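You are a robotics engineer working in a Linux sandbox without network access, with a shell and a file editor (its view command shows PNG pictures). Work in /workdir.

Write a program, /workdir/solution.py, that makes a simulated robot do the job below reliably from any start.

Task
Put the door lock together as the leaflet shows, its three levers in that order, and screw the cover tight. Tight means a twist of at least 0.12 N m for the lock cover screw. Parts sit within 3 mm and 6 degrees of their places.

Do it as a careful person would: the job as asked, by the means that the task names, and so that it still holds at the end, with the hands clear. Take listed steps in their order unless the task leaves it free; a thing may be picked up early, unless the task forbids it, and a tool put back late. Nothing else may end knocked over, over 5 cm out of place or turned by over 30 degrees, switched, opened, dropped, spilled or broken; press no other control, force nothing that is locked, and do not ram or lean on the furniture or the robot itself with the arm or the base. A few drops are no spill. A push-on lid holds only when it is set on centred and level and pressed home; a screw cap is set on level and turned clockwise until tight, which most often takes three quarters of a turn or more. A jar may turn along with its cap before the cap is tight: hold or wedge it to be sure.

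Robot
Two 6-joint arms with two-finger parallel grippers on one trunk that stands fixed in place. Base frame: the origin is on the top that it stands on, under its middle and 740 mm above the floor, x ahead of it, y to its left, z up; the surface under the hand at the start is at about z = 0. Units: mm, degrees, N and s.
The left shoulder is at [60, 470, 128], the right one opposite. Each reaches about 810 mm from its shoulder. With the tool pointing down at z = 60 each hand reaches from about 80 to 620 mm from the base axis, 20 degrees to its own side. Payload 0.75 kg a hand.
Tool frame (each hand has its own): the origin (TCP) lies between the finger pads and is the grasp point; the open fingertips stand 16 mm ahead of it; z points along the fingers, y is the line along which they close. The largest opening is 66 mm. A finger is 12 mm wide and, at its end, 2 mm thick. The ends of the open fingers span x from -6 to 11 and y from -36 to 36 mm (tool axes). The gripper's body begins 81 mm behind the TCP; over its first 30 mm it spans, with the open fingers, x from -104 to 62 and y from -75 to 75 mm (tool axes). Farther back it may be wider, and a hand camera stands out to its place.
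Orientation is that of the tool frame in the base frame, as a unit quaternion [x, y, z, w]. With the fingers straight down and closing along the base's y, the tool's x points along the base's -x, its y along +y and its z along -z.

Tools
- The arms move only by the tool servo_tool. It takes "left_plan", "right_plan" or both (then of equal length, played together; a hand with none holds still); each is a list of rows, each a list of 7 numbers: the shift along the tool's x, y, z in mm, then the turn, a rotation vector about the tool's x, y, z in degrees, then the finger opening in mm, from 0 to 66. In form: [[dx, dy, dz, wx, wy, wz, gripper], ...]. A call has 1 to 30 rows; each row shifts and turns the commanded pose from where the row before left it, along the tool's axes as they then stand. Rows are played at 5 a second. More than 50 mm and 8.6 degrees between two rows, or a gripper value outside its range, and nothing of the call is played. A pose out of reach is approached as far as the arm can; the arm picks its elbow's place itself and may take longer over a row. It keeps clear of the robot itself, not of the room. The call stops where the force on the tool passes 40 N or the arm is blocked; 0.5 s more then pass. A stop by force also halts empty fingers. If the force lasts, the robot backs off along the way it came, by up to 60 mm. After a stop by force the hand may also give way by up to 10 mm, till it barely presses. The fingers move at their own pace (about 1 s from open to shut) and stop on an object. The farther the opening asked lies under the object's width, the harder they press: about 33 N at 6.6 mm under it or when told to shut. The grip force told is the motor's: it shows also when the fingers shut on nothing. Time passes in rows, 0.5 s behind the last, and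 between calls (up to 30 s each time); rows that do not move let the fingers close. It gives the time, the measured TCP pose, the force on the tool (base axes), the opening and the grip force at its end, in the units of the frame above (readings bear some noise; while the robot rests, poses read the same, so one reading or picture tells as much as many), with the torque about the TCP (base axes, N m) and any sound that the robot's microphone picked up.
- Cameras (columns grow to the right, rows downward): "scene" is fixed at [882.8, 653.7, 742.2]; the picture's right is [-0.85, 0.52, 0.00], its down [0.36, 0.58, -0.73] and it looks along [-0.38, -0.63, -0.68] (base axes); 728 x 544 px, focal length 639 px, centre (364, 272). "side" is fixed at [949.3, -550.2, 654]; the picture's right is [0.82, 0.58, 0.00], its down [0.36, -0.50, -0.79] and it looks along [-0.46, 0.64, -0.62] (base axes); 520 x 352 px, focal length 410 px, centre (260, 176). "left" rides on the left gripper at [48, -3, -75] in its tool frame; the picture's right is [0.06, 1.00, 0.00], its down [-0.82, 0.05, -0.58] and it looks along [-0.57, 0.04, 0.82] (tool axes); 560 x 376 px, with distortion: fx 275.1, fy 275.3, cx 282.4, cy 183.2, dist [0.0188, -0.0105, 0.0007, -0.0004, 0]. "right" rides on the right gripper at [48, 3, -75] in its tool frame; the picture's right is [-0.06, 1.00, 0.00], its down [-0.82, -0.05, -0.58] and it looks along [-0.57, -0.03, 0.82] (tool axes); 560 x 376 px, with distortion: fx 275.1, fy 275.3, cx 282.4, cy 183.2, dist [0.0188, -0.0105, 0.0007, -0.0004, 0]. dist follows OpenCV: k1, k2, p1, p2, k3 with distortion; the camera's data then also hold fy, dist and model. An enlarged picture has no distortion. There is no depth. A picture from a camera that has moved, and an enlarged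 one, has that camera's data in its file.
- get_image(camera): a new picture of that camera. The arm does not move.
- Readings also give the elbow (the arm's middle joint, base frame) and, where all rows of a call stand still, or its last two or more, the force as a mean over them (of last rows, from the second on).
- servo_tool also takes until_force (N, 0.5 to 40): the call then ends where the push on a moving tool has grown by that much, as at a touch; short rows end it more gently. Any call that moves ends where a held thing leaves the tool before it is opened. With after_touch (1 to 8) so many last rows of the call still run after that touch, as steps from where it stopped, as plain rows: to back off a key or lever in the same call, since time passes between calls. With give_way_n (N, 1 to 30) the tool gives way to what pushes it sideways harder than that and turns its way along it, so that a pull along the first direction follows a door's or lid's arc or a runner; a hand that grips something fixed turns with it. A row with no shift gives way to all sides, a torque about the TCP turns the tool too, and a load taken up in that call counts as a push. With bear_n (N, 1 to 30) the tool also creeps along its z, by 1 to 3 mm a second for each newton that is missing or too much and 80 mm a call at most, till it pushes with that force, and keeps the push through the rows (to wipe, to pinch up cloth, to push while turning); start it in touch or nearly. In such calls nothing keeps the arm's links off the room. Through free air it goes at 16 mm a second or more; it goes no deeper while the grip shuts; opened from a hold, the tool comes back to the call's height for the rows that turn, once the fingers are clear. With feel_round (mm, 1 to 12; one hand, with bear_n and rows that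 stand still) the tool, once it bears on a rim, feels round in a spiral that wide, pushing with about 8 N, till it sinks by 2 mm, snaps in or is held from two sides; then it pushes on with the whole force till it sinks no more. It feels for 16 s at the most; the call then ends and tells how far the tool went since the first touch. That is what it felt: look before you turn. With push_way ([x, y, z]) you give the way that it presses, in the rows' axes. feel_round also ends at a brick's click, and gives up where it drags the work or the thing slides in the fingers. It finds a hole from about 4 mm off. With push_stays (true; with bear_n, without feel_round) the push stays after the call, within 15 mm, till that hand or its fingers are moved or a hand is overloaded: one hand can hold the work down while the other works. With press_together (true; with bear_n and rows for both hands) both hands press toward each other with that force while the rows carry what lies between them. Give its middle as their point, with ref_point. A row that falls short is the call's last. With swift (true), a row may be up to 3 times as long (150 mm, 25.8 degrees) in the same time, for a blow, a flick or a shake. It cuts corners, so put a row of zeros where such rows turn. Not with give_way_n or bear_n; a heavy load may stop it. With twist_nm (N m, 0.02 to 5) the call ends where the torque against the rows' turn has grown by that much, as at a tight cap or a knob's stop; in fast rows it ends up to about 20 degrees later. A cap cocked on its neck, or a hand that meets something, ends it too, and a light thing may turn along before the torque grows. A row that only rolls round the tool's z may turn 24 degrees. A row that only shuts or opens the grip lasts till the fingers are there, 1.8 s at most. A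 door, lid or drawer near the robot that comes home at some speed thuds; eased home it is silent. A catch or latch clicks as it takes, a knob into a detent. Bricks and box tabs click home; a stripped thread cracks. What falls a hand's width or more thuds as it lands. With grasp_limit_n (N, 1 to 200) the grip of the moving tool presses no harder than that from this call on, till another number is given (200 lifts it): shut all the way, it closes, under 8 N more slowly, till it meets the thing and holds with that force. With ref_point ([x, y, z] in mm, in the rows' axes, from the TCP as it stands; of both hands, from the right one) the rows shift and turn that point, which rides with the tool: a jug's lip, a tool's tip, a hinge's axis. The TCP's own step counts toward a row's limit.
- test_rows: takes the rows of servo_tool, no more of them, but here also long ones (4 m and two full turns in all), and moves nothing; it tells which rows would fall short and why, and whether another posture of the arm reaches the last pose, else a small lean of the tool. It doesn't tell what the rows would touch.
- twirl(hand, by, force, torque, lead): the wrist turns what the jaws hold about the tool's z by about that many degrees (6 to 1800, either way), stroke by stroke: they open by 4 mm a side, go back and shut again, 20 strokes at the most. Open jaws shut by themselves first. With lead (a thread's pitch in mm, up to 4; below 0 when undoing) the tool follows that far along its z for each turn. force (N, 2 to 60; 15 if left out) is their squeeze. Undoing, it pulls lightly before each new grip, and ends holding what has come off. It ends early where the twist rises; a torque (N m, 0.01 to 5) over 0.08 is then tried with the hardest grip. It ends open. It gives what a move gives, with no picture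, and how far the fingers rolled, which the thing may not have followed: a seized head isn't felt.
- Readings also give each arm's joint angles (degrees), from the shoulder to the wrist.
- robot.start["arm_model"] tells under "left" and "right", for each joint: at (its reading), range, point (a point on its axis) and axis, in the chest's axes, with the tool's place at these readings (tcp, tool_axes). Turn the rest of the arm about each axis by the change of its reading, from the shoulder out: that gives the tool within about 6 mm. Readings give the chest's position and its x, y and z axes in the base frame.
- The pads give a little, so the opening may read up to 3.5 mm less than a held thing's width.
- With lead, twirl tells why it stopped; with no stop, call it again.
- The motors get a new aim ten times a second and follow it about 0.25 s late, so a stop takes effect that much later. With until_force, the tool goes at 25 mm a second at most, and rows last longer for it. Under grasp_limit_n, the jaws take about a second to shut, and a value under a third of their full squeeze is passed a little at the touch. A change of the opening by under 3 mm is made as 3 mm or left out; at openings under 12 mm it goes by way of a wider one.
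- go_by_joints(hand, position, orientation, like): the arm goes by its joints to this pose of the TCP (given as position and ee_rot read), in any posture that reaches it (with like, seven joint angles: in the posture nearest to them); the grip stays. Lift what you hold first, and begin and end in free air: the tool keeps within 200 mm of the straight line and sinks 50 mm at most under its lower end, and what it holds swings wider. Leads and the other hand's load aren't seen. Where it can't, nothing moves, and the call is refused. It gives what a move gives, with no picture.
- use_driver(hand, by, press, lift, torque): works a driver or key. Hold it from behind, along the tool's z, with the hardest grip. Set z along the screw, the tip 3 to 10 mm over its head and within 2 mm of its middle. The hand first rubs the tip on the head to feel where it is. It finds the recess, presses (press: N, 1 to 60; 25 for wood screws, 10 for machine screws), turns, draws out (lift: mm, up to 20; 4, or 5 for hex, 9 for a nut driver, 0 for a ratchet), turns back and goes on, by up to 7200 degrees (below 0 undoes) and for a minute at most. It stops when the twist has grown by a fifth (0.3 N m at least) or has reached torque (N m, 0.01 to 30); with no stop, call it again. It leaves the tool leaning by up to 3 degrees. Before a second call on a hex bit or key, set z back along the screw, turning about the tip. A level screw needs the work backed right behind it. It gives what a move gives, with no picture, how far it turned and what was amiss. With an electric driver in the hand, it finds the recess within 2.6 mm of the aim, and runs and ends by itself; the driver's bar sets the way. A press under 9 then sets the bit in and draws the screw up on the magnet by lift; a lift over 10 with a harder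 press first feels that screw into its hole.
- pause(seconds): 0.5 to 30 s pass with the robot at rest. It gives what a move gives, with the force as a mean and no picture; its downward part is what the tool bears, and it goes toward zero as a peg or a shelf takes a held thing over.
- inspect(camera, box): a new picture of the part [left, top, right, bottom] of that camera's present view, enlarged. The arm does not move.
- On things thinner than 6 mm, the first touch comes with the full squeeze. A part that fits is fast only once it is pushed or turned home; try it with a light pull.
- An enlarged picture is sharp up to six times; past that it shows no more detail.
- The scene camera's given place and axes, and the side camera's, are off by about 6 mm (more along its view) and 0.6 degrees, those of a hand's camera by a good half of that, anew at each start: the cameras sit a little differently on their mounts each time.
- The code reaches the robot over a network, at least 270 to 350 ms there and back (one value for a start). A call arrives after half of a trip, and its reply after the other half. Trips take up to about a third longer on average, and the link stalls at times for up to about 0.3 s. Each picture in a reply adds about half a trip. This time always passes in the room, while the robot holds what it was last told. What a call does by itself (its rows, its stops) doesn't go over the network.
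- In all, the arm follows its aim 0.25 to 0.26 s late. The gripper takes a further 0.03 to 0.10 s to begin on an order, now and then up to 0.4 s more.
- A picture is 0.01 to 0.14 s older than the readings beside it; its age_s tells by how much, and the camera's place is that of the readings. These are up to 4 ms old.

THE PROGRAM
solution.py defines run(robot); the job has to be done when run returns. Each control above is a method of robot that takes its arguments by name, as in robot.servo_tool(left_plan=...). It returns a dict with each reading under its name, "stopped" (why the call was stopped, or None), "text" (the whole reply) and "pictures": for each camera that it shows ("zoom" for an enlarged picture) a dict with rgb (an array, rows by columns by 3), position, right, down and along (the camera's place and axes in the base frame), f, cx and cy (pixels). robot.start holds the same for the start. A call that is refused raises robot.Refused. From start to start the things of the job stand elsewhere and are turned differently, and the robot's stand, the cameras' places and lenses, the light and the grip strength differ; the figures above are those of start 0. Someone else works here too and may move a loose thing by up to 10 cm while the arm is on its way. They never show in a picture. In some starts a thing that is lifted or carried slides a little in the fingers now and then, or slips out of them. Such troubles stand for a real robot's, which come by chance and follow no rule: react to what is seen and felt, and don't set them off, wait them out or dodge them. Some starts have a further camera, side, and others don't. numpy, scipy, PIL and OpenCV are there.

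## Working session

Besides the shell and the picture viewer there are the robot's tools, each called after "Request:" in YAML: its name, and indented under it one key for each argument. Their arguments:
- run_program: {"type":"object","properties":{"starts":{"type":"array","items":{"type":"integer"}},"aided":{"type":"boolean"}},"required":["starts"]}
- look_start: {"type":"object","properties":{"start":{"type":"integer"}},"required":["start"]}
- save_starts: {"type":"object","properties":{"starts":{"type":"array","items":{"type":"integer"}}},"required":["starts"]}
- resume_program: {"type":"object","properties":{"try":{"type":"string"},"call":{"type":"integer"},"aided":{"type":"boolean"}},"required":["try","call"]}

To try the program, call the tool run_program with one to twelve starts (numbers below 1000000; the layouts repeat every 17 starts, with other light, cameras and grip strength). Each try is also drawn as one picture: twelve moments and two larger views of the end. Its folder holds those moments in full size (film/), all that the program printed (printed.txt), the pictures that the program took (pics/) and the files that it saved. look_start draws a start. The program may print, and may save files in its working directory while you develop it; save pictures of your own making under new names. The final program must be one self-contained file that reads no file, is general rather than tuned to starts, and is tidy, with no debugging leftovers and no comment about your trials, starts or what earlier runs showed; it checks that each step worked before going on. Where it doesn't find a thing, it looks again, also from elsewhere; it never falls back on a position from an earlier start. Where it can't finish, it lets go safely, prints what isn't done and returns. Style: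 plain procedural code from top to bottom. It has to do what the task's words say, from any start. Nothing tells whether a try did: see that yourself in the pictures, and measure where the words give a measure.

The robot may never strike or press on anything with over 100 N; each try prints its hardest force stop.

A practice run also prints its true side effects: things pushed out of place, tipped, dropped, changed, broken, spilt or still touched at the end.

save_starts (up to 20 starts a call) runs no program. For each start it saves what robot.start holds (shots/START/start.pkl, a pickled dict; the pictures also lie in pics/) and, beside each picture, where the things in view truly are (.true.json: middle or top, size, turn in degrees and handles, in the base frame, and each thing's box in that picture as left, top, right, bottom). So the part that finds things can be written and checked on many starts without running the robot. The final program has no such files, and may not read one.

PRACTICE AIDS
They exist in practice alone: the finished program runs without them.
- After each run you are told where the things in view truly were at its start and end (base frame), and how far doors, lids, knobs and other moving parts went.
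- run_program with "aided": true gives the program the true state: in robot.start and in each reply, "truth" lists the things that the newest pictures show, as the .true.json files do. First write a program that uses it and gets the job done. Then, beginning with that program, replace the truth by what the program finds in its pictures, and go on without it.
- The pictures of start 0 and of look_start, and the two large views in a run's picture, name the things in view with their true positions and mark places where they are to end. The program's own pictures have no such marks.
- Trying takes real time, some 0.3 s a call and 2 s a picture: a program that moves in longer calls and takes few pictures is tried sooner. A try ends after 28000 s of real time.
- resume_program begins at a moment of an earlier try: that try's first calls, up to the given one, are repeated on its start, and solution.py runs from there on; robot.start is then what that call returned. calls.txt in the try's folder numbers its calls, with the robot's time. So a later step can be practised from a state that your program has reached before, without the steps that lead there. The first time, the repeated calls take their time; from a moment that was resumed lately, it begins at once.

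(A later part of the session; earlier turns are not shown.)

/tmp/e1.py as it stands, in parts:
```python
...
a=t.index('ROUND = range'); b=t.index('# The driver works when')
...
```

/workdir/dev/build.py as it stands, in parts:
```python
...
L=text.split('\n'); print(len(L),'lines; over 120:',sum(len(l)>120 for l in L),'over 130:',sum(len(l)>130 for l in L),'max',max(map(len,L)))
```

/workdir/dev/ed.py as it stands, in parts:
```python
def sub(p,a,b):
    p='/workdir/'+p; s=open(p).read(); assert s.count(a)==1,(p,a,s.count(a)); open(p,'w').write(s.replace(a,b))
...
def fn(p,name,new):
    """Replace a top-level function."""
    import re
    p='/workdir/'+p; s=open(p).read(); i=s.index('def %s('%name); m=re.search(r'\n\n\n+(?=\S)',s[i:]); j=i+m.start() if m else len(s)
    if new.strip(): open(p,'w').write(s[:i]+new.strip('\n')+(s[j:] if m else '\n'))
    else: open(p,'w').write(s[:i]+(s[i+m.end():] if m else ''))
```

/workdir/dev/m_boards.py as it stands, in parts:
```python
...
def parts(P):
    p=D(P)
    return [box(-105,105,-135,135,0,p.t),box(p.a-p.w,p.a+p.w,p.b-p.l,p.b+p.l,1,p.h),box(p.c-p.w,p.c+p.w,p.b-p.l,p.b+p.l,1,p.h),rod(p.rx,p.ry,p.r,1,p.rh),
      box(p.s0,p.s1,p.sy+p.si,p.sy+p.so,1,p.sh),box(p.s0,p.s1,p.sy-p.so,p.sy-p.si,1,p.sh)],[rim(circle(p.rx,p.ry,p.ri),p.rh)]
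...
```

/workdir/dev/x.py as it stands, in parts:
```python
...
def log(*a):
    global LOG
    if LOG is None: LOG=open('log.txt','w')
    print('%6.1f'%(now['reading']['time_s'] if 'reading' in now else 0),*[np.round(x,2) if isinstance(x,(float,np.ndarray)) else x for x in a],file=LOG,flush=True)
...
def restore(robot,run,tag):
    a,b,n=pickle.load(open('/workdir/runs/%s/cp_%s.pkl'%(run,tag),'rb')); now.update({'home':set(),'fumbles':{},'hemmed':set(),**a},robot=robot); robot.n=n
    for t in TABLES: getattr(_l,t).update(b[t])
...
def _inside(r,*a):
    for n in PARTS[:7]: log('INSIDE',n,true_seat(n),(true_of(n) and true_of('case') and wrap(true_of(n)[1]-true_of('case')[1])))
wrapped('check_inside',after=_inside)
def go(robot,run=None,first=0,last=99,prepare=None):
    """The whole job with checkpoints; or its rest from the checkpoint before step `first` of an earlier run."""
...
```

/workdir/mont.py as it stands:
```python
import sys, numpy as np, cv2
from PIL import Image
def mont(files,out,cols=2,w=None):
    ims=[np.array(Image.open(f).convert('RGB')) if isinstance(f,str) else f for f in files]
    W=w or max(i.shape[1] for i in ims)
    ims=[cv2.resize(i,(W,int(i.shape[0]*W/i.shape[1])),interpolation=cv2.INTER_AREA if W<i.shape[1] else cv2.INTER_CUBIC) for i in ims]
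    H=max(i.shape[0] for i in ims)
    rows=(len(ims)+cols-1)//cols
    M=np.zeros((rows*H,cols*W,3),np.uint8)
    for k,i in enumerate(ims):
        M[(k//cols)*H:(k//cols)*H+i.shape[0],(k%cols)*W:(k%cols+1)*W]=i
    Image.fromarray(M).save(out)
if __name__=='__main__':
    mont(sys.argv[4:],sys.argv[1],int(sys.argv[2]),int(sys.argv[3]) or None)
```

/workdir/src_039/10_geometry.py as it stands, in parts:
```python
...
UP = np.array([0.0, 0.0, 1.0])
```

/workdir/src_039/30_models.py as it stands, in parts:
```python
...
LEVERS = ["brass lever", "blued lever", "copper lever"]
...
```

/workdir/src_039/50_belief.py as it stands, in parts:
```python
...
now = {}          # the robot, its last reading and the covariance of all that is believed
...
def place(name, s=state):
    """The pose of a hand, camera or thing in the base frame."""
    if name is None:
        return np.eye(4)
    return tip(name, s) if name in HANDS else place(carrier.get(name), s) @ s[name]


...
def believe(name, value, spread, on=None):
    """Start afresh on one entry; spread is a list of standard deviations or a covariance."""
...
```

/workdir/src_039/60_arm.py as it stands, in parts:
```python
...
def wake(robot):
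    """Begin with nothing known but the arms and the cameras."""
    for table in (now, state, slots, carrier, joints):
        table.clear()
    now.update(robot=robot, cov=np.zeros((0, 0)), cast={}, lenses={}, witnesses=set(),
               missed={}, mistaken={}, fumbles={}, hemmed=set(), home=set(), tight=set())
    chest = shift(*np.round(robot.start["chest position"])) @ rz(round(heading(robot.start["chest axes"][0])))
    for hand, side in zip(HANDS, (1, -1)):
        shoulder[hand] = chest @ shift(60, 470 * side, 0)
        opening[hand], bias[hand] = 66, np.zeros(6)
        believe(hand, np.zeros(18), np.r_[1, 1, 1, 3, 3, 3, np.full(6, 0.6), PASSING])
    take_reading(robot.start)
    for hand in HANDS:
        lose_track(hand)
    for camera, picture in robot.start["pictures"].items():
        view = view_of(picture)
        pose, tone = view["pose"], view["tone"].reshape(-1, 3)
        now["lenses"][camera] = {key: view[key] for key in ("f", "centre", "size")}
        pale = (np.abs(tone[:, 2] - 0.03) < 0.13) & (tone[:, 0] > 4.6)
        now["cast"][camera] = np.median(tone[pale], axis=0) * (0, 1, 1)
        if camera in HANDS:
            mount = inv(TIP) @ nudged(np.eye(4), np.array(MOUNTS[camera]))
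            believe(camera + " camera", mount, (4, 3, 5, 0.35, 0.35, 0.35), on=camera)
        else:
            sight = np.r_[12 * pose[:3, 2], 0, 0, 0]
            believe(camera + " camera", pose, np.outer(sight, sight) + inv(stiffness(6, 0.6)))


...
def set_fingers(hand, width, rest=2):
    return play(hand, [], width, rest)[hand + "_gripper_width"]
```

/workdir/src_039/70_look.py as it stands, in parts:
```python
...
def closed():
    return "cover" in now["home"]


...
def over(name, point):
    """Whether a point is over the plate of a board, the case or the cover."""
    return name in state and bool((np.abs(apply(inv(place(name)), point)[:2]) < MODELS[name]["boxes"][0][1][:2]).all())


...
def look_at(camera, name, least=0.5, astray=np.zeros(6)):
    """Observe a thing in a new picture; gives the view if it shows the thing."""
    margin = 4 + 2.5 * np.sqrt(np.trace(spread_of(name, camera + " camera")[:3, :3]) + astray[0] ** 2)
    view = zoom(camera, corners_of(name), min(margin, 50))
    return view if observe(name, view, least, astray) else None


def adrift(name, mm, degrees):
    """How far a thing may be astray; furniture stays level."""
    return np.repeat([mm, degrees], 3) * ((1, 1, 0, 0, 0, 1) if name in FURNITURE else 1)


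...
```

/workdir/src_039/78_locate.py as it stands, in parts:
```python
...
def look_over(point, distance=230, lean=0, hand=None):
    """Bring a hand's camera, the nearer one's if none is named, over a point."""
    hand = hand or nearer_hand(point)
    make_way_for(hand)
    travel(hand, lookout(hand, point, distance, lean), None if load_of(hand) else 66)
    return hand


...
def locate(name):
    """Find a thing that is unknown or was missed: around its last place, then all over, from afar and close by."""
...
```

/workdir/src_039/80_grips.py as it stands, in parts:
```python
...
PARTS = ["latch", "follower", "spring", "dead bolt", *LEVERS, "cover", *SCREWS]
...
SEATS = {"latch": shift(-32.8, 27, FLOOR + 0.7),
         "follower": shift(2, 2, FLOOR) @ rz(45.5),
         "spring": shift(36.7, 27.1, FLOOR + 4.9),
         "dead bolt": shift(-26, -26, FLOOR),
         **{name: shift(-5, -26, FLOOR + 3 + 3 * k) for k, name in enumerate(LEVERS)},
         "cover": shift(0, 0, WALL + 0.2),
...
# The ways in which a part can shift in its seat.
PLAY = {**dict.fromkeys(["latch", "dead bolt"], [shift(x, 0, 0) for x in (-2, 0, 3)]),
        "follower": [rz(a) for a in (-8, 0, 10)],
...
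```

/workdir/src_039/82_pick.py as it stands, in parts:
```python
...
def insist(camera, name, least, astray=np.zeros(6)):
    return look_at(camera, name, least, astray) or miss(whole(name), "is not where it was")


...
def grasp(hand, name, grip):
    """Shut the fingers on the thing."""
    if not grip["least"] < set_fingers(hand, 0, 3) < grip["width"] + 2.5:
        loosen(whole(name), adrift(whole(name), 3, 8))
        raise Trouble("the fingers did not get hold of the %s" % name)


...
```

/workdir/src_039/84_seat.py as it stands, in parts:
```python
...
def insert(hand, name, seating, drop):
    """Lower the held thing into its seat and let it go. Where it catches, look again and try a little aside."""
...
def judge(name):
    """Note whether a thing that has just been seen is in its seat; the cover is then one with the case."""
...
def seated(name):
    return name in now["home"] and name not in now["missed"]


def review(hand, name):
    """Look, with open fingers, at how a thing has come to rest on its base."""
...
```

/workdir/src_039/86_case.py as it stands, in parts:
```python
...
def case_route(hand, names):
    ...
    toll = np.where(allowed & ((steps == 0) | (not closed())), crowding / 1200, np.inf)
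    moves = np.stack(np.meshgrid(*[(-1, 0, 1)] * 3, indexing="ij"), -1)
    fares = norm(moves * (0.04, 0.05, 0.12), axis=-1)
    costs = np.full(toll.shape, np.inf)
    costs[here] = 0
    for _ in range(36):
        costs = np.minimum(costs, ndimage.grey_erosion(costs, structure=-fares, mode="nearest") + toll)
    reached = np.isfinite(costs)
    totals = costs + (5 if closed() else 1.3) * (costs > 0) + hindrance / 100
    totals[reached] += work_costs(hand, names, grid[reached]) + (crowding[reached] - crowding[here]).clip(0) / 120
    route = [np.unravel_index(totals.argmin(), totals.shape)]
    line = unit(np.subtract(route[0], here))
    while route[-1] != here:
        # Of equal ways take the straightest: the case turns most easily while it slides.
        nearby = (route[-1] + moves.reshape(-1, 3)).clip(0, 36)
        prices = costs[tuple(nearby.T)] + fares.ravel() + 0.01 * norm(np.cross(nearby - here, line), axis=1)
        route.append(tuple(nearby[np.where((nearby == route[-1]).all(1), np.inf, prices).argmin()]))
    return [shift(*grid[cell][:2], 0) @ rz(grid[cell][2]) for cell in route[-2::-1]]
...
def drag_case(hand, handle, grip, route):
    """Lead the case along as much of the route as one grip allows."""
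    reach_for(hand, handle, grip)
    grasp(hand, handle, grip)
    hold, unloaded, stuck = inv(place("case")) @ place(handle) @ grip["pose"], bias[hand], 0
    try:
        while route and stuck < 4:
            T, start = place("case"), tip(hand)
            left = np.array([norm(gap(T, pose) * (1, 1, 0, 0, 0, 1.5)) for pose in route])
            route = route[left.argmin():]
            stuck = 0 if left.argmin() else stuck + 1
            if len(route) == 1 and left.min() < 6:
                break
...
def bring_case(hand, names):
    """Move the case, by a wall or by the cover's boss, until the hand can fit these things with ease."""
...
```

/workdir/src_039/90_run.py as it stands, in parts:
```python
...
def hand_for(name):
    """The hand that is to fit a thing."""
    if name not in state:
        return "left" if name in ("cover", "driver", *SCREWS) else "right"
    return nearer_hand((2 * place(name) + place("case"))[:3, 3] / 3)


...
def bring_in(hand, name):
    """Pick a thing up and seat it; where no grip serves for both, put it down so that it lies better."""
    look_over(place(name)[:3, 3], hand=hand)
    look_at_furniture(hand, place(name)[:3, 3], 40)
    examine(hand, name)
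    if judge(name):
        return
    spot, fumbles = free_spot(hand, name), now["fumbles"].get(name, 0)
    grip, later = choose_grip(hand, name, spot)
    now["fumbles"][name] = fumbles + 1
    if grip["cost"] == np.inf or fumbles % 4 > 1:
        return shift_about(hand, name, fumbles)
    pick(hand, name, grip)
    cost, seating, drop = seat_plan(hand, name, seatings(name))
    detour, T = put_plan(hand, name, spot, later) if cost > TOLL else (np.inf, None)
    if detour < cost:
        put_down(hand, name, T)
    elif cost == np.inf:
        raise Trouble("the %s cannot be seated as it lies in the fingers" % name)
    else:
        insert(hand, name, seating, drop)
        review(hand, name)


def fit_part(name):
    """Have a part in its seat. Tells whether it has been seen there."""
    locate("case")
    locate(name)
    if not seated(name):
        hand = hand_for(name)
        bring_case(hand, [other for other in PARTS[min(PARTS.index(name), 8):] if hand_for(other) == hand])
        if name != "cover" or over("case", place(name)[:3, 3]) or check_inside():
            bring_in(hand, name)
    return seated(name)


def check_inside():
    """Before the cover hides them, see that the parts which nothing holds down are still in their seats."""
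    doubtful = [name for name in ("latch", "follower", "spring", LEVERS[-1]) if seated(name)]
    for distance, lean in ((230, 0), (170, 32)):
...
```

```bash
cd /workdir && python - <<'EOF'
import sys; sys.path.insert(0,'dev')
from ed import *
fn('src/90_run.py','fit_part','''
def fit_part(name):
    """Have a part in its seat, after all that go in before it. Tells whether it has been seen there."""
    locate("case")
    locate(name)
    if not seated(name):
        hand, inside, turn = hand_for(name), over("case", place(name)[:3, 3]), PARTS.index(name)
        # A lever or the cover that lies askew on the others hides them.
        earlier = PARTS[:turn] if turn < (4 if inside else 8) else []
        if all(map(fit_part, earlier)):
            bring_case(hand, [name] if inside else [part for part in PARTS[min(turn, 8):] if hand_for(part) == hand])
            if not now["shaken"] or check_inside(earlier):
                bring_in(hand, name)
    return seated(name)
''')
fn('src/90_run.py','check_inside','''
def check_inside(parts):
    """Whether these parts, as far as nothing holds them down, are seen to be still in their seats."""
    doubtful = parts[:3] + parts[3:][-1:]
    for distance, lean in ((230, 0), (170, 32)):
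        if doubtful:
            hand = look_over(place("case")[:3, 3] + 30 * UP, distance, lean)
            insist(hand, "case", 0.42, adrift("case", 2, 2))
            doubtful = [name for name in doubtful
                        if not (look_at(hand, name, 0.42, adrift(name, 1, 3)) and judge(name))]
    now["missed"].update({name: place(name)[:3, 3] for name in doubtful})
    now["shaken"] = False
    return not doubtful
''')
sub('src/90_run.py','''        insert(hand, name, seating, drop)
        review(hand, name)
''','''        now["shaken"] = True
        insert(hand, name, seating, drop)
        review(hand, name)
        # The parts are looked over again after a mishap, and before the cover hides them.
        now["shaken"] = not seated(name) or name == LEVERS[-1]
''')
sub('src/86_case.py','''    grasp(hand, handle, grip)
    hold,''','''    now["shaken"] = True
    grasp(hand, handle, grip)
    hold,''')
sub('src/86_case.py','''    totals = costs + (5 if closed() else 1.3) * (costs > 0) + hindrance / 100
''','''    # Until the spring holds it, the latch creeps inward while the case slides.
    loose = "latch" in state and over("case", place("latch")[:3, 3]) and not seated("spring")
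    totals = costs + (5 if closed() else 3 if loose else 1.3) * (costs > 0) + hindrance / 100
''')
sub('src/60_arm.py','''hemmed=set(), home=set(), tight=set())''','''hemmed=set(), home=set(), tight=set(), shaken=False)''')
sub('src/80_grips.py','''for x in (-2, 0, 3)]),''','''for x in (-2, 0, 3, 6, 9)]),''')
sub('dev/x.py','''    for n in PARTS[:7]: log('INSIDE',n,''','''    log('CHECKED',a[0],r)
    for n in a[0]: log('INSIDE',n,''')
sub('dev/x.py',"""'hemmed':set(),**a}""","""'hemmed':set(),'shaken':True,**a}""")
EOF
cat dev/load.py | head -30; sed -n 25,40p src/60_arm.py; grep -n "def nearer_hand" -A4 src/*.py
```

```text
"""Development only: runs the source pieces in one namespace."""
import glob,sys,os
sys.path.insert(0,'/workdir/dev'); sys.path.insert(0,'/workdir')
for _f in sorted(glob.glob('/workdir/'+os.environ.get('SRC','src')+'/*.py')): exec(compile(open(_f).read(),_f,'exec'))
from PIL import Image
from mont import mont
import rec
np.set_printoptions(precision=2,suppress=True,linewidth=170)
def draw(view,items,k=1,others=(),im=None,crop=None):
    im=cv2.resize(view['rgb'],None,fx=k,fy=k,interpolation=cv2.INTER_CUBIC) if im is None else im
    allp=[]
    for n,(m,T) in enumerate(items):
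        s=showing(m,T,view,others); px=(project(view,apply(T,m['points'][s]))+.5)*k-.5; allp.append(px)
        for p in px: cv2.circle(im,(int(p[0]*16),int(p[1]*16)),10,[(255,0,0),(0,255,0),(0,255,255),(255,0,255)][n%4],-1,cv2.LINE_AA,4)
    if crop and len(np.vstack(allp)):
        p=np.vstack(allp); c=(p.min(0)+p.max(0))/2; s=max((p.max(0)-p.min(0))*[1,1.33])/2+crop
        im=cv2.getRectSubPix(im,(int(2*s),int(1.5*s)),tuple(map(float,c)))
    return im
def ortho(view,T,z,xr,yr,k,grid=10):
    xs=np.arange(xr[0],xr[1],1/k); ys=np.arange(yr[1],yr[0],-1/k); X,Y=np.meshgrid(xs,ys)
    px=project(view,apply(T,np.stack([X,Y,0*X+z],-1))).astype(np.float32)
    im=cv2.remap(view['rgb'],px[...,0],px[...,1],cv2.INTER_CUBIC)
    im=(255*(im/255.)**.7).astype(np.uint8)
    for x in np.arange(np.ceil(xr[0]/grid)*grid,xr[1],grid):
        cv2.putText(im,'%d'%x,(int((x-xr[0])*k)-8,12),0,.4,(255,0,0),1)
        for y in np.arange(np.ceil(yr[0]/grid)*grid,yr[1],grid):
            cv2.drawMarker(im,(int(round((x-xr[0])*k)),int(round((yr[1]-y)*k))),(255,0,0),0,5,1)
    for y in np.arange(np.ceil(yr[0]/grid)*grid,yr[1],grid): cv2.putText(im,'%d'%y,(0,int((yr[1]-y)*k)+4),0,.4,(255,0,0),1)
    return im
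def truth_pose(t): return shift(t['centre'][0],t['centre'][1],0)@rz(t['yaw'])
        joints[hand] = q
    return reading


def wake(robot):
    """Begin with nothing known but the arms and the cameras."""
    for table in (now, state, slots, carrier, joints):
        table.clear()
    now.update(robot=robot, cov=np.zeros((0, 0)), cast={}, lenses={}, witnesses=set(),
               missed={}, mistaken={}, fumbles={}, hemmed=set(), home=set(), tight=set(), shaken=False)
    chest = shift(*np.round(robot.start["chest position"])) @ rz(round(heading(robot.start["chest axes"][0])))
    for hand, side in zip(HANDS, (1, -1)):
        shoulder[hand] = chest @ shift(60, 470 * side, 0)
        opening[hand], bias[hand] = 66, np.zeros(6)
        believe(hand, np.zeros(18), np.r_[1, 1, 1, 3, 3, 3, np.full(6, 0.6), PASSING])
    take_reading(robot.start)
src/75_paths.py:107:def nearer_hand(point):
src/75_paths.py-108-    return min(HANDS, key=lambda hand: norm(point[:2] - shoulder[hand][:2, 3]))
src/75_paths.py-109-
src/75_paths.py-110-
src/75_paths.py-111-def facing_pose(hand, point, lean, roll, veer=0.0):
```

```bash
cd /workdir && python dev/build.py /tmp/s.py | grep -v Trouble; cat > solution.py <<'EOF'
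import sys,os; sys.path.insert(0,'/workdir/dev')
from x import *
import load as L
def run(robot):
    n=int(os.getcwd().split('start')[-1])
    part,shaken={240:('latch',1),241:('latch',1),242:('latch',1),243:('latch',0),244:('latch',0),245:('latch',0),246:('latch',0),247:('dead bolt',0),248:('dead bolt',0),249:('dead bolt',1)}.get(n,(None,0))
    todo=[part]; off,rev,bring=L.offsets_for,L.review,L.bring_in
    def offsets(name): return (off(name)[0],7.0) if name in todo else off(name)
    def review(hand,name):
        if name not in todo: return rev(hand,name)
        set_fingers(hand,66,4); todo[0]='done'; believe(name,SEATS[name],(.3,.3,.3,.5,.5,.5),on='case'); now['home'].add(name); log('FORCED',name)
    def bring_in(hand,name):
        bring(hand,name)
        if todo[0]=='done': todo[0]=None; now['shaken']=bool(shaken)
    L.offsets_for,L.review,L.bring_in=offsets,review,bring_in
    go(robot,last=6)
EOF
```

```text
unused ['run']
twice []
2671 lines; over 120: 0 over 130: 0 max 120
```

Request:
run_program:
  starts: [240,241,242,243,244,245,246,247,248,249,8503,34006]
  aided: true

```text
start 240: the program ran to its end; ended at 504 s after 343 calls; force stops 0; side effects: none; picture: runs/040_start240/film.png
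truly, at the start (base frame, mm): rim lock case middle [457.0, 37.0, 25.0], turned -11.0 degrees; latch bolt middle [331.0, -230.0, 11.0], turned 78.0 degrees; latch spring middle [608.0, -120.0, 14.0], turned 80.0 degrees; spindle follower middle [387.0, -158.0, 17.0], turned 27.0 degrees; dead bolt middle [440.0, -289.0, 22.0], turned 90.0 degrees; brass lock lever middle [535.0, -276.0, 19.0], turned 90.0 degrees; blued lock lever middle [490.0, -276.0, 19.0], turned 90.0 degrees; copper lock lever middle [580.0, -276.0, 19.0], turned 90.0 degrees; lock cover middle [595.0, 267.0, 18.0], turned -125.0 degrees; lock cover screw middle [457.0, 316.0, 13.0], turned 150.0 degrees; lock cover screw middle [397.0, 199.0, 7.0], turned -89.0 degrees; lock leaflet middle [177.0, 69.0, 133.0], turned 85.0 degrees; lock parts board middle [474.0, -224.0, 9.0], turned 90.0 degrees; short screwdriver middle [393.0, 370.0, 57.0], turned -88.0 degrees; lock cover board middle [465.0, 310.0, 23.0], turned 87.0 degrees
truly, at the end (base frame, mm): rim lock case middle [398.0, -39.0, 25.0], turned 0.0 degrees; latch bolt middle [366.0, -17.0, 35.0], turned 0.0 degrees; latch spring middle [435.0, -12.0, 33.0], turned 0.0 degrees; spindle follower middle [400.0, -37.0, 36.0], turned 46.0 degrees; dead bolt middle [372.0, -65.0, 36.0], turned 0.0 degrees; brass lock lever middle [393.0, -64.0, 33.0], turned 0.0 degrees; blued lock lever middle [490.0, -276.0, 19.0], turned 90.0 degrees; copper lock lever middle [580.0, -276.0, 19.0], turned 90.0 degrees; lock cover middle [595.0, 267.0, 18.0], turned -125.0 degrees; lock cover screw middle [457.0, 316.0, 13.0], turned 150.0 degrees; lock cover screw middle [397.0, 199.0, 7.0], turned -89.0 degrees; short screwdriver middle [393.0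, 370.0, 57.0], turned -88.0 degrees; lock cover board middle [465.0, 310.0, 23.0], turned 87.0 degrees; lock parts board middle [475.0, -224.0, 9.0], turned 90.0 degrees

start 241: the program ran to its end; ended at 736 s after 487 calls; force stops 0; side effects: none; picture: runs/040_start241/film.png
truly, at the start (base frame, mm): rim lock case middle [505.0, 41.0, 25.0], turned -29.0 degrees; latch bolt middle [323.0, -205.0, 11.0], turned 80.0 degrees; latch spring middle [397.0, -239.0, 14.0], turned 19.0 degrees; spindle follower middle [497.0, -177.0, 17.0], turned 166.0 degrees; dead bolt middle [577.0, -199.0, 18.0], turned -88.0 degrees; brass lock lever middle [508.0, -317.0, 19.0], turned 83.0 degrees; blued lock lever middle [464.0, -312.0, 19.0], turned 83.0 degrees; copper lock lever middle [553.0, -322.0, 19.0], turned 83.0 degrees; lock cover middle [606.0, 347.0, 19.0], turned 110.0 degrees; lock cover screw middle [456.0, 307.0, 13.0], turned -36.0 degrees; lock cover screw middle [459.0, 358.0, 13.0], turned -179.0 degrees; lock leaflet middle [180.0, -93.0, 133.0], turned 92.0 degrees; short screwdriver middle [410.0, 339.0, 57.0], turned -88.0 degrees; lock parts board middle [455.0, -259.0, 9.0], turned 83.0 degrees; lock cover board middle [482.0, 279.0, 23.0], turned 87.0 degrees
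truly, at the end (base frame, mm): rim lock case middle [436.0, -71.0, 25.0], turned -5.0 degrees; latch bolt middle [405.0, -46.0, 35.0], turned -5.0 degrees; latch spring middle [475.0, -47.0, 33.0], turned 175.0 degrees; spindle follower middle [438.0, -69.0, 36.0], turned -140.0 degrees; dead bolt middle [407.0, -94.0, 36.0], turned -5.0 degrees; brass lock lever middle [428.0, -96.0, 33.0], turned -5.0 degrees; blued lock lever middle [464.0, -312.0, 19.0], turned 83.0 degrees; copper lock lever middle [553.0, -323.0, 19.0], turned 83.0 degrees; lock cover middle [606.0, 347.0, 19.0], turned 110.0 degrees; lock cover screw middle [456.0, 307.0, 13.0], turned -36.0 degrees; lock cover screw middle [459.0, 358.0, 13.0], turned -179.0 degrees; short screwdriver middle [410.0, 339.0, 57.0], turned -88.0 degrees; laser level middle [230.0, 870.0, 95.0], turned -90.0 degrees; lock cover board middle [482.0, 279.0, 23.0], turned 87.0 degrees; lock parts board middle [456.0, -259.0, 9.0], turned 83.0 degrees

start 242: the program ran to its end; ended at 1603 s after 1162 calls; force stops 0; side effects: none; picture: runs/040_start242/film.png
truly, at the start (base frame, mm): rim lock case middle [498.0, -6.0, 25.0], turned -13.0 degrees; latch bolt middle [287.0, -359.0, 14.0], turned 26.0 degrees; latch spring middle [438.0, -207.0, 14.0], turned -26.0 degrees; spindle follower middle [504.0, -170.0, 8.0], turned 33.0 degrees; dead bolt middle [363.0, -175.0, 13.0], turned 178.0 degrees; brass lock lever middle [495.0, -343.0, 19.0], turned 88.0 degrees; blued lock lever middle [450.0, -342.0, 19.0], turned 88.0 degrees; copper lock lever middle [540.0, -344.0, 19.0], turned 88.0 degrees; lock cover middle [606.0, 325.0, 20.0], turned 64.0 degrees; lock cover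 screw middle [515.0, 193.0, 13.0], turned -7.0 degrees; lock cover screw middle [463.0, 214.0, 13.0], turned -177.0 degrees; lock leaflet middle [171.0, -81.0, 133.0], turned 87.0 degrees; short screwdriver middle [412.0, 316.0, 57.0], turned -79.0 degrees; lock parts board middle [437.0, -289.0, 9.0], turned 88.0 degrees; lock cover board middle [492.0, 267.0, 23.0], turned 95.0 degrees
truly, at the end (base frame, mm): rim lock case middle [392.0, -72.0, 25.0], turned -6.0 degrees; latch bolt middle [364.0, -46.0, 35.0], turned -7.0 degrees; latch spring middle [432.0, -49.0, 33.0], turned 173.0 degrees; spindle follower middle [395.0, -70.0, 36.0], turned -138.0 degrees; dead bolt middle [428.0, -484.0, 7.0], turned 2.0 degrees; brass lock lever middle [495.0, -344.0, 19.0], turned 89.0 degrees; blued lock lever middle [450.0, -343.0, 19.0], turned 89.0 degrees; copper lock lever middle [540.0, -345.0, 19.0], turned 89.0 degrees; lock cover middle [606.0, 325.0, 20.0], turned 64.0 degrees; lock cover screw middle [515.0, 193.0, 13.0], turned -7.0 degrees; lock cover screw middle [463.0, 214.0, 13.0], turned -177.0 degrees; short screwdriver middle [412.0, 316.0, 57.0], turned -79.0 degrees; laser level middle [230.0, 820.0, 95.0], turned -90.0 degrees; lock parts board middle [436.0, -291.0, 9.0], turned 89.0 degrees; lock cover board middle [492.0, 267.0, 23.0], turned 95.0 degrees
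truly, parts that move: laser level switch turns from -10 (shut) to 10 (open) degrees: -10 at the start, -10 to -10 on the way, -10 at the end
GAVE UP fitting the dead bolt the dead bolt does not go down into its seat

start 243: the program ran to its end; ended at 730 s after 568 calls; force stops 0; side effects: none; picture: runs/040_start243/film.png
truly, at the start (base frame, mm): rim lock case middle [403.0, 101.0, 25.0], turned -172.0 degrees; latch bolt middle [344.0, -125.0, 16.0], turned -124.0 degrees; latch spring middle [540.0, -108.0, 14.0], turned 113.0 degrees; spindle follower middle [507.0, -167.0, 17.0], turned -174.0 degrees; dead bolt middle [435.0, -206.0, 25.0], turned 79.0 degrees; brass lock lever middle [543.0, -241.0, 19.0], turned 95.0 degrees; blued lock lever middle [498.0, -245.0, 19.0], turned 95.0 degrees; copper lock lever middle [588.0, -237.0, 19.0], turned 95.0 degrees; lock cover middle [602.0, 436.0, 18.0], turned -31.0 degrees; lock cover screw middle [602.0, 278.0, 13.0], turned -130.0 degrees; lock cover screw middle [481.0, 248.0, 4.0], turned -5.0 degrees; lock leaflet middle [159.0, 65.0, 133.0], turned 91.0 degrees; short screwdriver middle [427.0, 429.0, 57.0], turned -94.0 degrees; lock cover board middle [491.0, 361.0, 23.0], turned 81.0 degrees
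truly, at the end (base frame, mm): rim lock case middle [344.0, 46.0, 25.0], turned 101.0 degrees; latch bolt middle [329.0, 11.0, 35.0], turned 101.0 degrees; latch spring middle [310.0, 77.0, 33.0], turned 101.0 degrees; spindle follower middle [342.0, 48.0, 36.0], turned -34.0 degrees; dead bolt middle [374.0, 27.0, 36.0], turned 101.0 degrees; brass lock lever middle [370.0, 47.0, 33.0], turned 101.0 degrees; blued lock lever middle [498.0, -245.0, 19.0], turned 95.0 degrees; copper lock lever middle [588.0, -237.0, 19.0], turned 95.0 degrees; lock cover middle [602.0, 436.0, 18.0], turned -31.0 degrees; lock cover screw middle [602.0, 278.0, 13.0], turned -130.0 degrees; lock cover screw middle [481.0, 248.0, 4.0], turned -5.0 degrees; short screwdriver middle [427.0, 429.0, 57.0], turned -94.0 degrees; lock cover board middle [491.0, 361.0, 23.0], turned 81.0 degrees; laser level switch middle [230.0, 920.0, 147.0], turned to -10.0 degrees (shut -10.0, open 10.0); laser level middle [230.0, 920.0, 95.0], turned -90.0 degrees; lock parts board middle [479.0, -195.0, 9.0], turned 95.0 degrees
truly, parts that move: laser level switch turns from -10 (shut) to 10 (open) degrees: -10 at the start, -10 to -10 on the way, -10 at the end

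start 244: the program ran to its end; ended at 1174 s after 843 calls; force stops 0; side effects: none; picture: runs/040_start244/film.png
truly, at the start (base frame, mm): rim lock case middle [508.0, 24.0, 25.0], turned -168.0 degrees; latch bolt middle [329.0, -244.0, 16.0], turned -160.0 degrees; latch spring middle [539.0, -228.0, 14.0], turned 97.0 degrees; spindle follower middle [528.0, -152.0, 17.0], turned -92.0 degrees; dead bolt middle [401.0, -149.0, 17.0], turned 129.0 degrees; brass lock lever middle [522.0, -293.0, 19.0], turned 73.0 degrees; blued lock lever middle [479.0, -280.0, 19.0], turned 73.0 degrees; copper lock lever middle [565.0, -306.0, 19.0], turned 73.0 degrees; lock cover middle [537.0, 288.0, 24.0], turned 92.0 degrees; lock cover screw middle [595.0, 173.0, 4.0], turned -160.0 degrees; lock cover screw middle [464.0, 365.0, 13.0], turned 82.0 degrees; short screwdriver middle [401.0, 341.0, 57.0], turned -83.0 degrees; lock leaflet middle [192.0, 141.0, 133.0], turned 93.0 degrees; lock cover board middle [477.0, 287.0, 23.0], turned 92.0 degrees; lock parts board middle [479.0, -226.0, 9.0], turned 73.0 degrees
truly, at the end (base frame, mm): rim lock case middle [413.0, 7.0, 25.0], turned 2.0 degrees; latch bolt middle [380.0, 28.0, 35.0], turned 3.0 degrees; latch spring middle [448.0, 36.0, 33.0], turned 2.0 degrees; spindle follower middle [415.0, 9.0, 36.0], turned -131.0 degrees; dead bolt middle [387.0, -20.0, 36.0], turned 2.0 degrees; brass lock lever middle [408.0, -18.0, 33.0], turned 0.0 degrees; blued lock lever middle [478.0, -280.0, 19.0], turned 73.0 degrees; copper lock lever middle [564.0, -306.0, 19.0], turned 73.0 degrees; lock cover middle [537.0, 288.0, 24.0], turned 92.0 degrees; lock cover screw middle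 [595.0, 173.0, 4.0], turned -160.0 degrees; lock cover screw middle [464.0, 365.0, 13.0], turned 82.0 degrees; short screwdriver middle [401.0, 341.0, 57.0], turned -83.0 degrees; lock cover board middle [477.0, 287.0, 23.0], turned 92.0 degrees; lock parts board middle [478.0, -226.0, 9.0], turned 73.0 degrees

start 245: the program ran to its end; ended at 973 s after 699 calls; force stops 0; side effects: none; picture: runs/040_start245/film.png
truly, at the start (base frame, mm): rim lock case middle [528.0, 20.0, 25.0], turned -164.0 degrees; latch bolt middle [380.0, -155.0, 16.0], turned 2.0 degrees; latch spring middle [587.0, -212.0, 14.0], turned 63.0 degrees; spindle follower middle [432.0, -224.0, 17.0], turned -103.0 degrees; dead bolt middle [432.0, -342.0, 8.0], turned -3.0 degrees; brass lock lever middle [514.0, -280.0, 19.0], turned 85.0 degrees; blued lock lever middle [469.0, -276.0, 19.0], turned 85.0 degrees; copper lock lever middle [559.0, -284.0, 19.0], turned 85.0 degrees; lock cover middle [519.0, 302.0, 23.0], turned -92.0 degrees; lock cover screw middle [603.0, 299.0, 13.0], turned 54.0 degrees; lock cover screw middle [521.0, 176.0, 13.0], turned 151.0 degrees; lock leaflet middle [181.0, 124.0, 133.0], turned 86.0 degrees; short screwdriver middle [397.0, 308.0, 57.0], turned -80.0 degrees; lock cover board middle [476.0, 258.0, 23.0], turned 95.0 degrees; lock parts board middle [459.0, -223.0, 9.0], turned 85.0 degrees
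truly, at the end (base frame, mm): rim lock case middle [429.0, 25.0, 25.0], turned 110.0 degrees; latch bolt middle [418.0, -13.0, 35.0], turned 110.0 degrees; latch spring middle [391.0, 50.0, 33.0], turned 109.0 degrees; spindle follower middle [426.0, 26.0, 36.0], turned -23.0 degrees; dead bolt middle [462.0, 9.0, 36.0], turned 109.0 degrees; brass lock lever middle [455.0, 29.0, 33.0], turned 110.0 degrees; blued lock lever middle [469.0, -276.0, 19.0], turned 85.0 degrees; copper lock lever middle [559.0, -284.0, 19.0], turned 85.0 degrees; lock cover middle [521.0, 306.0, 23.0], turned -93.0 degrees; lock cover screw middle [604.0, 301.0, 13.0], turned 53.0 degrees; lock cover screw middle [520.0, 180.0, 13.0], turned 150.0 degrees; short screwdriver middle [398.0, 314.0, 57.0], turned -81.0 degrees; lock cover board middle [476.0, 262.0, 23.0], turned 94.0 degrees; lock parts board middle [459.0, -223.0, 9.0], turned 85.0 degrees

start 246: the program ran to its end; ended at 1591 s after 1127 calls; force stops 0; side effects: none; picture: runs/040_start246/film.png
truly, at the start (base frame, mm): rim lock case middle [475.0, 86.0, 25.0], turned -3.0 degrees; latch bolt middle [254.0, -174.0, 7.0], turned -102.0 degrees; latch spring middle [508.0, -115.0, 14.0], turned -130.0 degrees; spindle follower middle [461.0, -128.0, 17.0], turned 4.0 degrees; dead bolt middle [578.0, -127.0, 18.0], turned -25.0 degrees; brass lock lever middle [562.0, -253.0, 19.0], turned 93.0 degrees; blued lock lever middle [518.0, -255.0, 19.0], turned 93.0 degrees; copper lock lever middle [607.0, -250.0, 19.0], turned 93.0 degrees; lock cover middle [555.0, 308.0, 24.0], turned 118.0 degrees; lock cover screw middle [444.0, 319.0, 13.0], turned -111.0 degrees; lock cover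 screw middle [455.0, 359.0, 13.0], turned -97.0 degrees; lock leaflet middle [198.0, 134.0, 133.0], turned 99.0 degrees; short screwdriver middle [408.0, 416.0, 57.0], turned -86.0 degrees; lock cover board middle [481.0, 358.0, 23.0], turned 89.0 degrees; lock parts board middle [500.0, -204.0, 9.0], turned 93.0 degrees
truly, at the end (base frame, mm): rim lock case middle [406.0, 66.0, 25.0], turned 95.0 degrees; latch bolt middle [386.0, 40.0, 35.0], turned 94.0 degrees; latch spring middle [508.0, -115.0, 14.0], turned -130.0 degrees; spindle follower middle [467.0, -104.0, 17.0], turned -35.0 degrees; dead bolt middle [578.0, -127.0, 18.0], turned -25.0 degrees; brass lock lever middle [562.0, -253.0, 19.0], turned 93.0 degrees; blued lock lever middle [518.0, -255.0, 19.0], turned 93.0 degrees; copper lock lever middle [607.0, -250.0, 19.0], turned 93.0 degrees; lock cover middle [555.0, 308.0, 24.0], turned 118.0 degrees; lock cover screw middle [444.0, 319.0, 13.0], turned -111.0 degrees; lock cover screw middle [455.0, 359.0, 13.0], turned -97.0 degrees; short screwdriver middle [408.0, 416.0, 57.0], turned -86.0 degrees; lock cover board middle [481.0, 358.0, 23.0], turned 89.0 degrees; laser level middle [230.0, 920.0, 95.0], turned -90.0 degrees; lock parts board middle [500.0, -204.0, 9.0], turned 93.0 degrees
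GAVE UP fitting the follower the right arm was stopped: stopped in row 6 (right hand): the held thing left the tool; the commanded pose is now the measured one

start 247: the program ran to its end; ended at 487 s after 332 calls; force stops 0; side effects: none; picture: runs/040_start247/film.png
truly, at the start (base frame, mm): rim lock case middle [436.0, 15.0, 25.0], turned 174.0 degrees; latch bolt middle [322.0, -321.0, 12.0], turned 40.0 degrees; latch spring middle [536.0, -286.0, 14.0], turned 74.0 degrees; spindle follower middle [591.0, -296.0, 17.0], turned 15.0 degrees; dead bolt middle [483.0, -199.0, 17.0], turned 156.0 degrees; brass lock lever middle [534.0, -355.0, 19.0], turned 83.0 degrees; blued lock lever middle [490.0, -350.0, 19.0], turned 83.0 degrees; copper lock lever middle [579.0, -360.0, 19.0], turned 83.0 degrees; lock cover middle [576.0, 269.0, 23.0], turned -57.0 degrees; lock cover screw middle [460.0, 282.0, 13.0], turned -68.0 degrees; lock cover screw middle [453.0, 250.0, 13.0], turned 174.0 degrees; lock leaflet middle [192.0, 66.0, 133.0], turned 84.0 degrees; lock parts board middle [481.0, -296.0, 9.0], turned 83.0 degrees; short screwdriver middle [430.0, 335.0, 57.0], turned -101.0 degrees; lock cover board middle [485.0, 260.0, 23.0], turned 73.0 degrees
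truly, at the end (base frame, mm): rim lock case middle [398.0, -58.0, 25.0], turned 174.0 degrees; latch bolt middle [428.0, -83.0, 35.0], turned 174.0 degrees; latch spring middle [358.0, -81.0, 33.0], turned -6.0 degrees; spindle follower middle [395.0, -60.0, 36.0], turned 39.0 degrees; dead bolt middle [421.0, -35.0, 36.0], turned 174.0 degrees; brass lock lever middle [406.0, -33.0, 33.0], turned 173.0 degrees; blued lock lever middle [490.0, -350.0, 19.0], turned 83.0 degrees; copper lock lever middle [579.0, -360.0, 19.0], turned 83.0 degrees; lock cover middle [576.0, 269.0, 23.0], turned -57.0 degrees; lock cover screw middle [460.0, 282.0, 13.0], turned -68.0 degrees; lock cover screw middle [453.0, 250.0, 13.0], turned 174.0 degrees; short screwdriver middle [430.0, 335.0, 57.0], turned -101.0 degrees; laser level middle [230.0, 820.0, 95.0], turned -90.0 degrees; lock parts board middle [481.0, -296.0, 9.0], turned 83.0 degrees; lock cover board middle [485.0, 260.0, 23.0], turned 73.0 degrees

start 248: the program ran to its end; ended at 483 s after 332 calls; force stops 0; side effects: none; picture: runs/040_start248/film.png
truly, at the start (base frame, mm): rim lock case middle [509.0, 35.0, 25.0], turned -40.0 degrees; latch bolt middle [308.0, -267.0, 13.0], turned -3.0 degrees; latch spring middle [393.0, -154.0, 14.0], turned 18.0 degrees; spindle follower middle [408.0, -230.0, 17.0], turned -81.0 degrees; dead bolt middle [439.0, -182.0, 17.0], turned 94.0 degrees; brass lock lever middle [525.0, -293.0, 19.0], turned 94.0 degrees; blued lock lever middle [480.0, -296.0, 19.0], turned 94.0 degrees; copper lock lever middle [570.0, -289.0, 19.0], turned 94.0 degrees; lock cover middle [566.0, 372.0, 22.0], turned -26.0 degrees; lock cover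 screw middle [588.0, 260.0, 13.0], turned -56.0 degrees; lock cover screw middle [441.0, 369.0, 13.0], turned 135.0 degrees; lock leaflet middle [200.0, 142.0, 133.0], turned 89.0 degrees; short screwdriver middle [389.0, 356.0, 57.0], turned -76.0 degrees; lock cover board middle [471.0, 312.0, 23.0], turned 99.0 degrees; lock parts board middle [461.0, -245.0, 9.0], turned 94.0 degrees
truly, at the end (base frame, mm): rim lock case middle [414.0, -11.0, 25.0], turned 5.0 degrees; latch bolt middle [380.0, 8.0, 35.0], turned 5.0 degrees; latch spring middle [448.0, 19.0, 33.0], turned -177.0 degrees; spindle follower middle [417.0, -9.0, 36.0], turned 52.0 degrees; dead bolt middle [398.0, -39.0, 36.0], turned 4.0 degrees; brass lock lever middle [412.0, -37.0, 33.0], turned 5.0 degrees; blued lock lever middle [480.0, -296.0, 19.0], turned 94.0 degrees; copper lock lever middle [570.0, -289.0, 19.0], turned 94.0 degrees; lock cover middle [566.0, 372.0, 22.0], turned -26.0 degrees; lock cover screw middle [588.0, 260.0, 13.0], turned -56.0 degrees; lock cover screw middle [441.0, 369.0, 13.0], turned 135.0 degrees; short screwdriver middle [389.0, 356.0, 57.0], turned -76.0 degrees; lock cover board middle [471.0, 312.0, 23.0], turned 99.0 degrees; laser level middle [230.0, 870.0, 95.0], turned -90.0 degrees; lock parts board middle [461.0, -245.0, 9.0], turned 94.0 degrees

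start 249: the program ran to its end; ended at 625 s after 421 calls; force stops 0; side effects: none; picture: runs/040_start249/film.png
truly, at the start (base frame, mm): rim lock case middle [422.0, 34.0, 25.0], turned -79.0 degrees; latch bolt middle [379.0, -313.0, 16.0], turned 0.0 degrees; latch spring middle [610.0, -134.0, 14.0], turned 73.0 degrees; spindle follower middle [466.0, -146.0, 17.0], turned -25.0 degrees; dead bolt middle [606.0, -189.0, 17.0], turned 1.0 degrees; brass lock lever middle [535.0, -270.0, 19.0], turned 87.0 degrees; blued lock lever middle [490.0, -268.0, 19.0], turned 87.0 degrees; copper lock lever middle [580.0, -272.0, 19.0], turned 87.0 degrees; lock cover middle [540.0, 252.0, 23.0], turned -153.0 degrees; lock cover screw middle [418.0, 189.0, 13.0], turned -112.0 degrees; lock cover screw middle [425.0, 325.0, 13.0], turned 85.0 degrees; short screwdriver middle [380.0, 339.0, 57.0], turned -84.0 degrees; lock cover board middle [455.0, 284.0, 23.0], turned 91.0 degrees; lock leaflet middle [196.0, -62.0, 133.0], turned 92.0 degrees
truly, at the end (base frame, mm): rim lock case middle [476.0, -28.0, 25.0], turned -3.0 degrees; latch bolt middle [445.0, -4.0, 35.0], turned -3.0 degrees; latch spring middle [514.0, -3.0, 33.0], turned -3.0 degrees; spindle follower middle [479.0, -26.0, 36.0], turned 43.0 degrees; dead bolt middle [451.0, -52.0, 36.0], turned -3.0 degrees; brass lock lever middle [470.0, -54.0, 33.0], turned -4.0 degrees; blued lock lever middle [490.0, -268.0, 19.0], turned 87.0 degrees; copper lock lever middle [580.0, -272.0, 19.0], turned 87.0 degrees; lock cover middle [540.0, 252.0, 23.0], turned -153.0 degrees; lock cover screw middle [418.0, 189.0, 13.0], turned -112.0 degrees; lock cover screw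 middle [425.0, 325.0, 13.0], turned 85.0 degrees; short screwdriver middle [380.0, 339.0, 57.0], turned -84.0 degrees; laser level middle [230.0, 870.0, 95.0], turned -90.0 degrees; lock cover board middle [455.0, 284.0, 23.0], turned 91.0 degrees; lock parts board middle [477.0, -215.0, 9.0], turned 87.0 degrees

start 8503: the program ran to its end; ended at 629 s after 430 calls; force stops 0; side effects: none; picture: runs/040_start8503/film.png
truly, at the start (base frame, mm): rim lock case middle [505.0, 41.0, 25.0], turned -29.0 degrees; latch bolt middle [323.0, -205.0, 11.0], turned 80.0 degrees; latch spring middle [397.0, -239.0, 14.0], turned 19.0 degrees; spindle follower middle [497.0, -177.0, 17.0], turned 166.0 degrees; dead bolt middle [577.0, -199.0, 18.0], turned -88.0 degrees; brass lock lever middle [508.0, -317.0, 19.0], turned 83.0 degrees; blued lock lever middle [464.0, -312.0, 19.0], turned 83.0 degrees; copper lock lever middle [553.0, -322.0, 19.0], turned 83.0 degrees; lock cover middle [606.0, 347.0, 19.0], turned 110.0 degrees; lock cover screw middle [456.0, 307.0, 13.0], turned -36.0 degrees; lock cover screw middle [459.0, 358.0, 13.0], turned -179.0 degrees; lock leaflet middle [180.0, -93.0, 133.0], turned 92.0 degrees; short screwdriver middle [410.0, 339.0, 57.0], turned -88.0 degrees; lock cover board middle [482.0, 279.0, 23.0], turned 87.0 degrees; lock parts board middle [455.0, -259.0, 9.0], turned 83.0 degrees
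truly, at the end (base frame, mm): rim lock case middle [396.0, -57.0, 25.0], turned -1.0 degrees; latch bolt middle [365.0, -35.0, 35.0], turned -1.0 degrees; latch spring middle [433.0, -31.0, 33.0], turned 179.0 degrees; spindle follower middle [398.0, -55.0, 36.0], turned -135.0 degrees; dead bolt middle [368.0, -83.0, 36.0], turned -1.0 degrees; brass lock lever middle [390.0, -83.0, 33.0], turned -2.0 degrees; blued lock lever middle [464.0, -312.0, 19.0], turned 83.0 degrees; copper lock lever middle [554.0, -323.0, 19.0], turned 83.0 degrees; lock cover middle [606.0, 347.0, 19.0], turned 110.0 degrees; lock cover screw middle [456.0, 307.0, 13.0], turned -36.0 degrees; lock cover screw middle [459.0, 358.0, 13.0], turned -179.0 degrees; short screwdriver middle [410.0, 339.0, 57.0], turned -88.0 degrees; laser level middle [230.0, 870.0, 95.0], turned -90.0 degrees; lock cover board middle [482.0, 279.0, 23.0], turned 87.0 degrees; lock parts board middle [456.0, -259.0, 9.0], turned 83.0 degrees

start 34006: the program ran to its end; ended at 519 s after 389 calls; force stops 0; side effects: none; picture: runs/040_start34006/film.png
truly, at the start (base frame, mm): rim lock case middle [508.0, 24.0, 25.0], turned -168.0 degrees; latch bolt middle [329.0, -244.0, 16.0], turned -160.0 degrees; latch spring middle [539.0, -228.0, 14.0], turned 97.0 degrees; spindle follower middle [528.0, -152.0, 17.0], turned -92.0 degrees; dead bolt middle [401.0, -149.0, 17.0], turned 129.0 degrees; brass lock lever middle [522.0, -293.0, 19.0], turned 73.0 degrees; blued lock lever middle [479.0, -280.0, 19.0], turned 73.0 degrees; copper lock lever middle [565.0, -306.0, 19.0], turned 73.0 degrees; lock cover middle [537.0, 288.0, 24.0], turned 92.0 degrees; lock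 cover screw middle [595.0, 173.0, 4.0], turned -160.0 degrees; lock cover screw middle [464.0, 365.0, 13.0], turned 82.0 degrees; short screwdriver middle [401.0, 341.0, 57.0], turned -83.0 degrees; lock leaflet middle [192.0, 141.0, 133.0], turned 93.0 degrees; lock cover board middle [477.0, 287.0, 23.0], turned 92.0 degrees
truly, at the end (base frame, mm): rim lock case middle [393.0, 30.0, 25.0], turned 91.0 degrees; latch bolt middle [372.0, -2.0, 35.0], turned 91.0 degrees; latch spring middle [366.0, 66.0, 33.0], turned 91.0 degrees; spindle follower middle [391.0, 32.0, 36.0], turned -45.0 degrees; dead bolt middle [419.0, 4.0, 36.0], turned 91.0 degrees; brass lock lever middle [419.0, 25.0, 33.0], turned 89.0 degrees; blued lock lever middle [478.0, -280.0, 19.0], turned 73.0 degrees; copper lock lever middle [565.0, -306.0, 19.0], turned 73.0 degrees; lock cover middle [537.0, 288.0, 24.0], turned 92.0 degrees; lock cover screw middle [595.0, 173.0, 4.0], turned -160.0 degrees; lock cover screw middle [464.0, 365.0, 13.0], turned 82.0 degrees; short screwdriver middle [401.0, 341.0, 57.0], turned -83.0 degrees; lock cover board middle [477.0, 287.0, 23.0], turned 92.0 degrees; laser level middle [230.0, 870.0, 95.0], turned -90.0 degrees; lock parts board middle [479.0, -226.0, 9.0], turned 73.0 degrees; lock leaflet middle [192.0, 141.0, 133.0], turned 93.0 degrees
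truly, parts that move: laser level switch turns from -10 (shut) to 10 (open) degrees: -10 at the start, -10 to -10 on the way, -10 at the end
```

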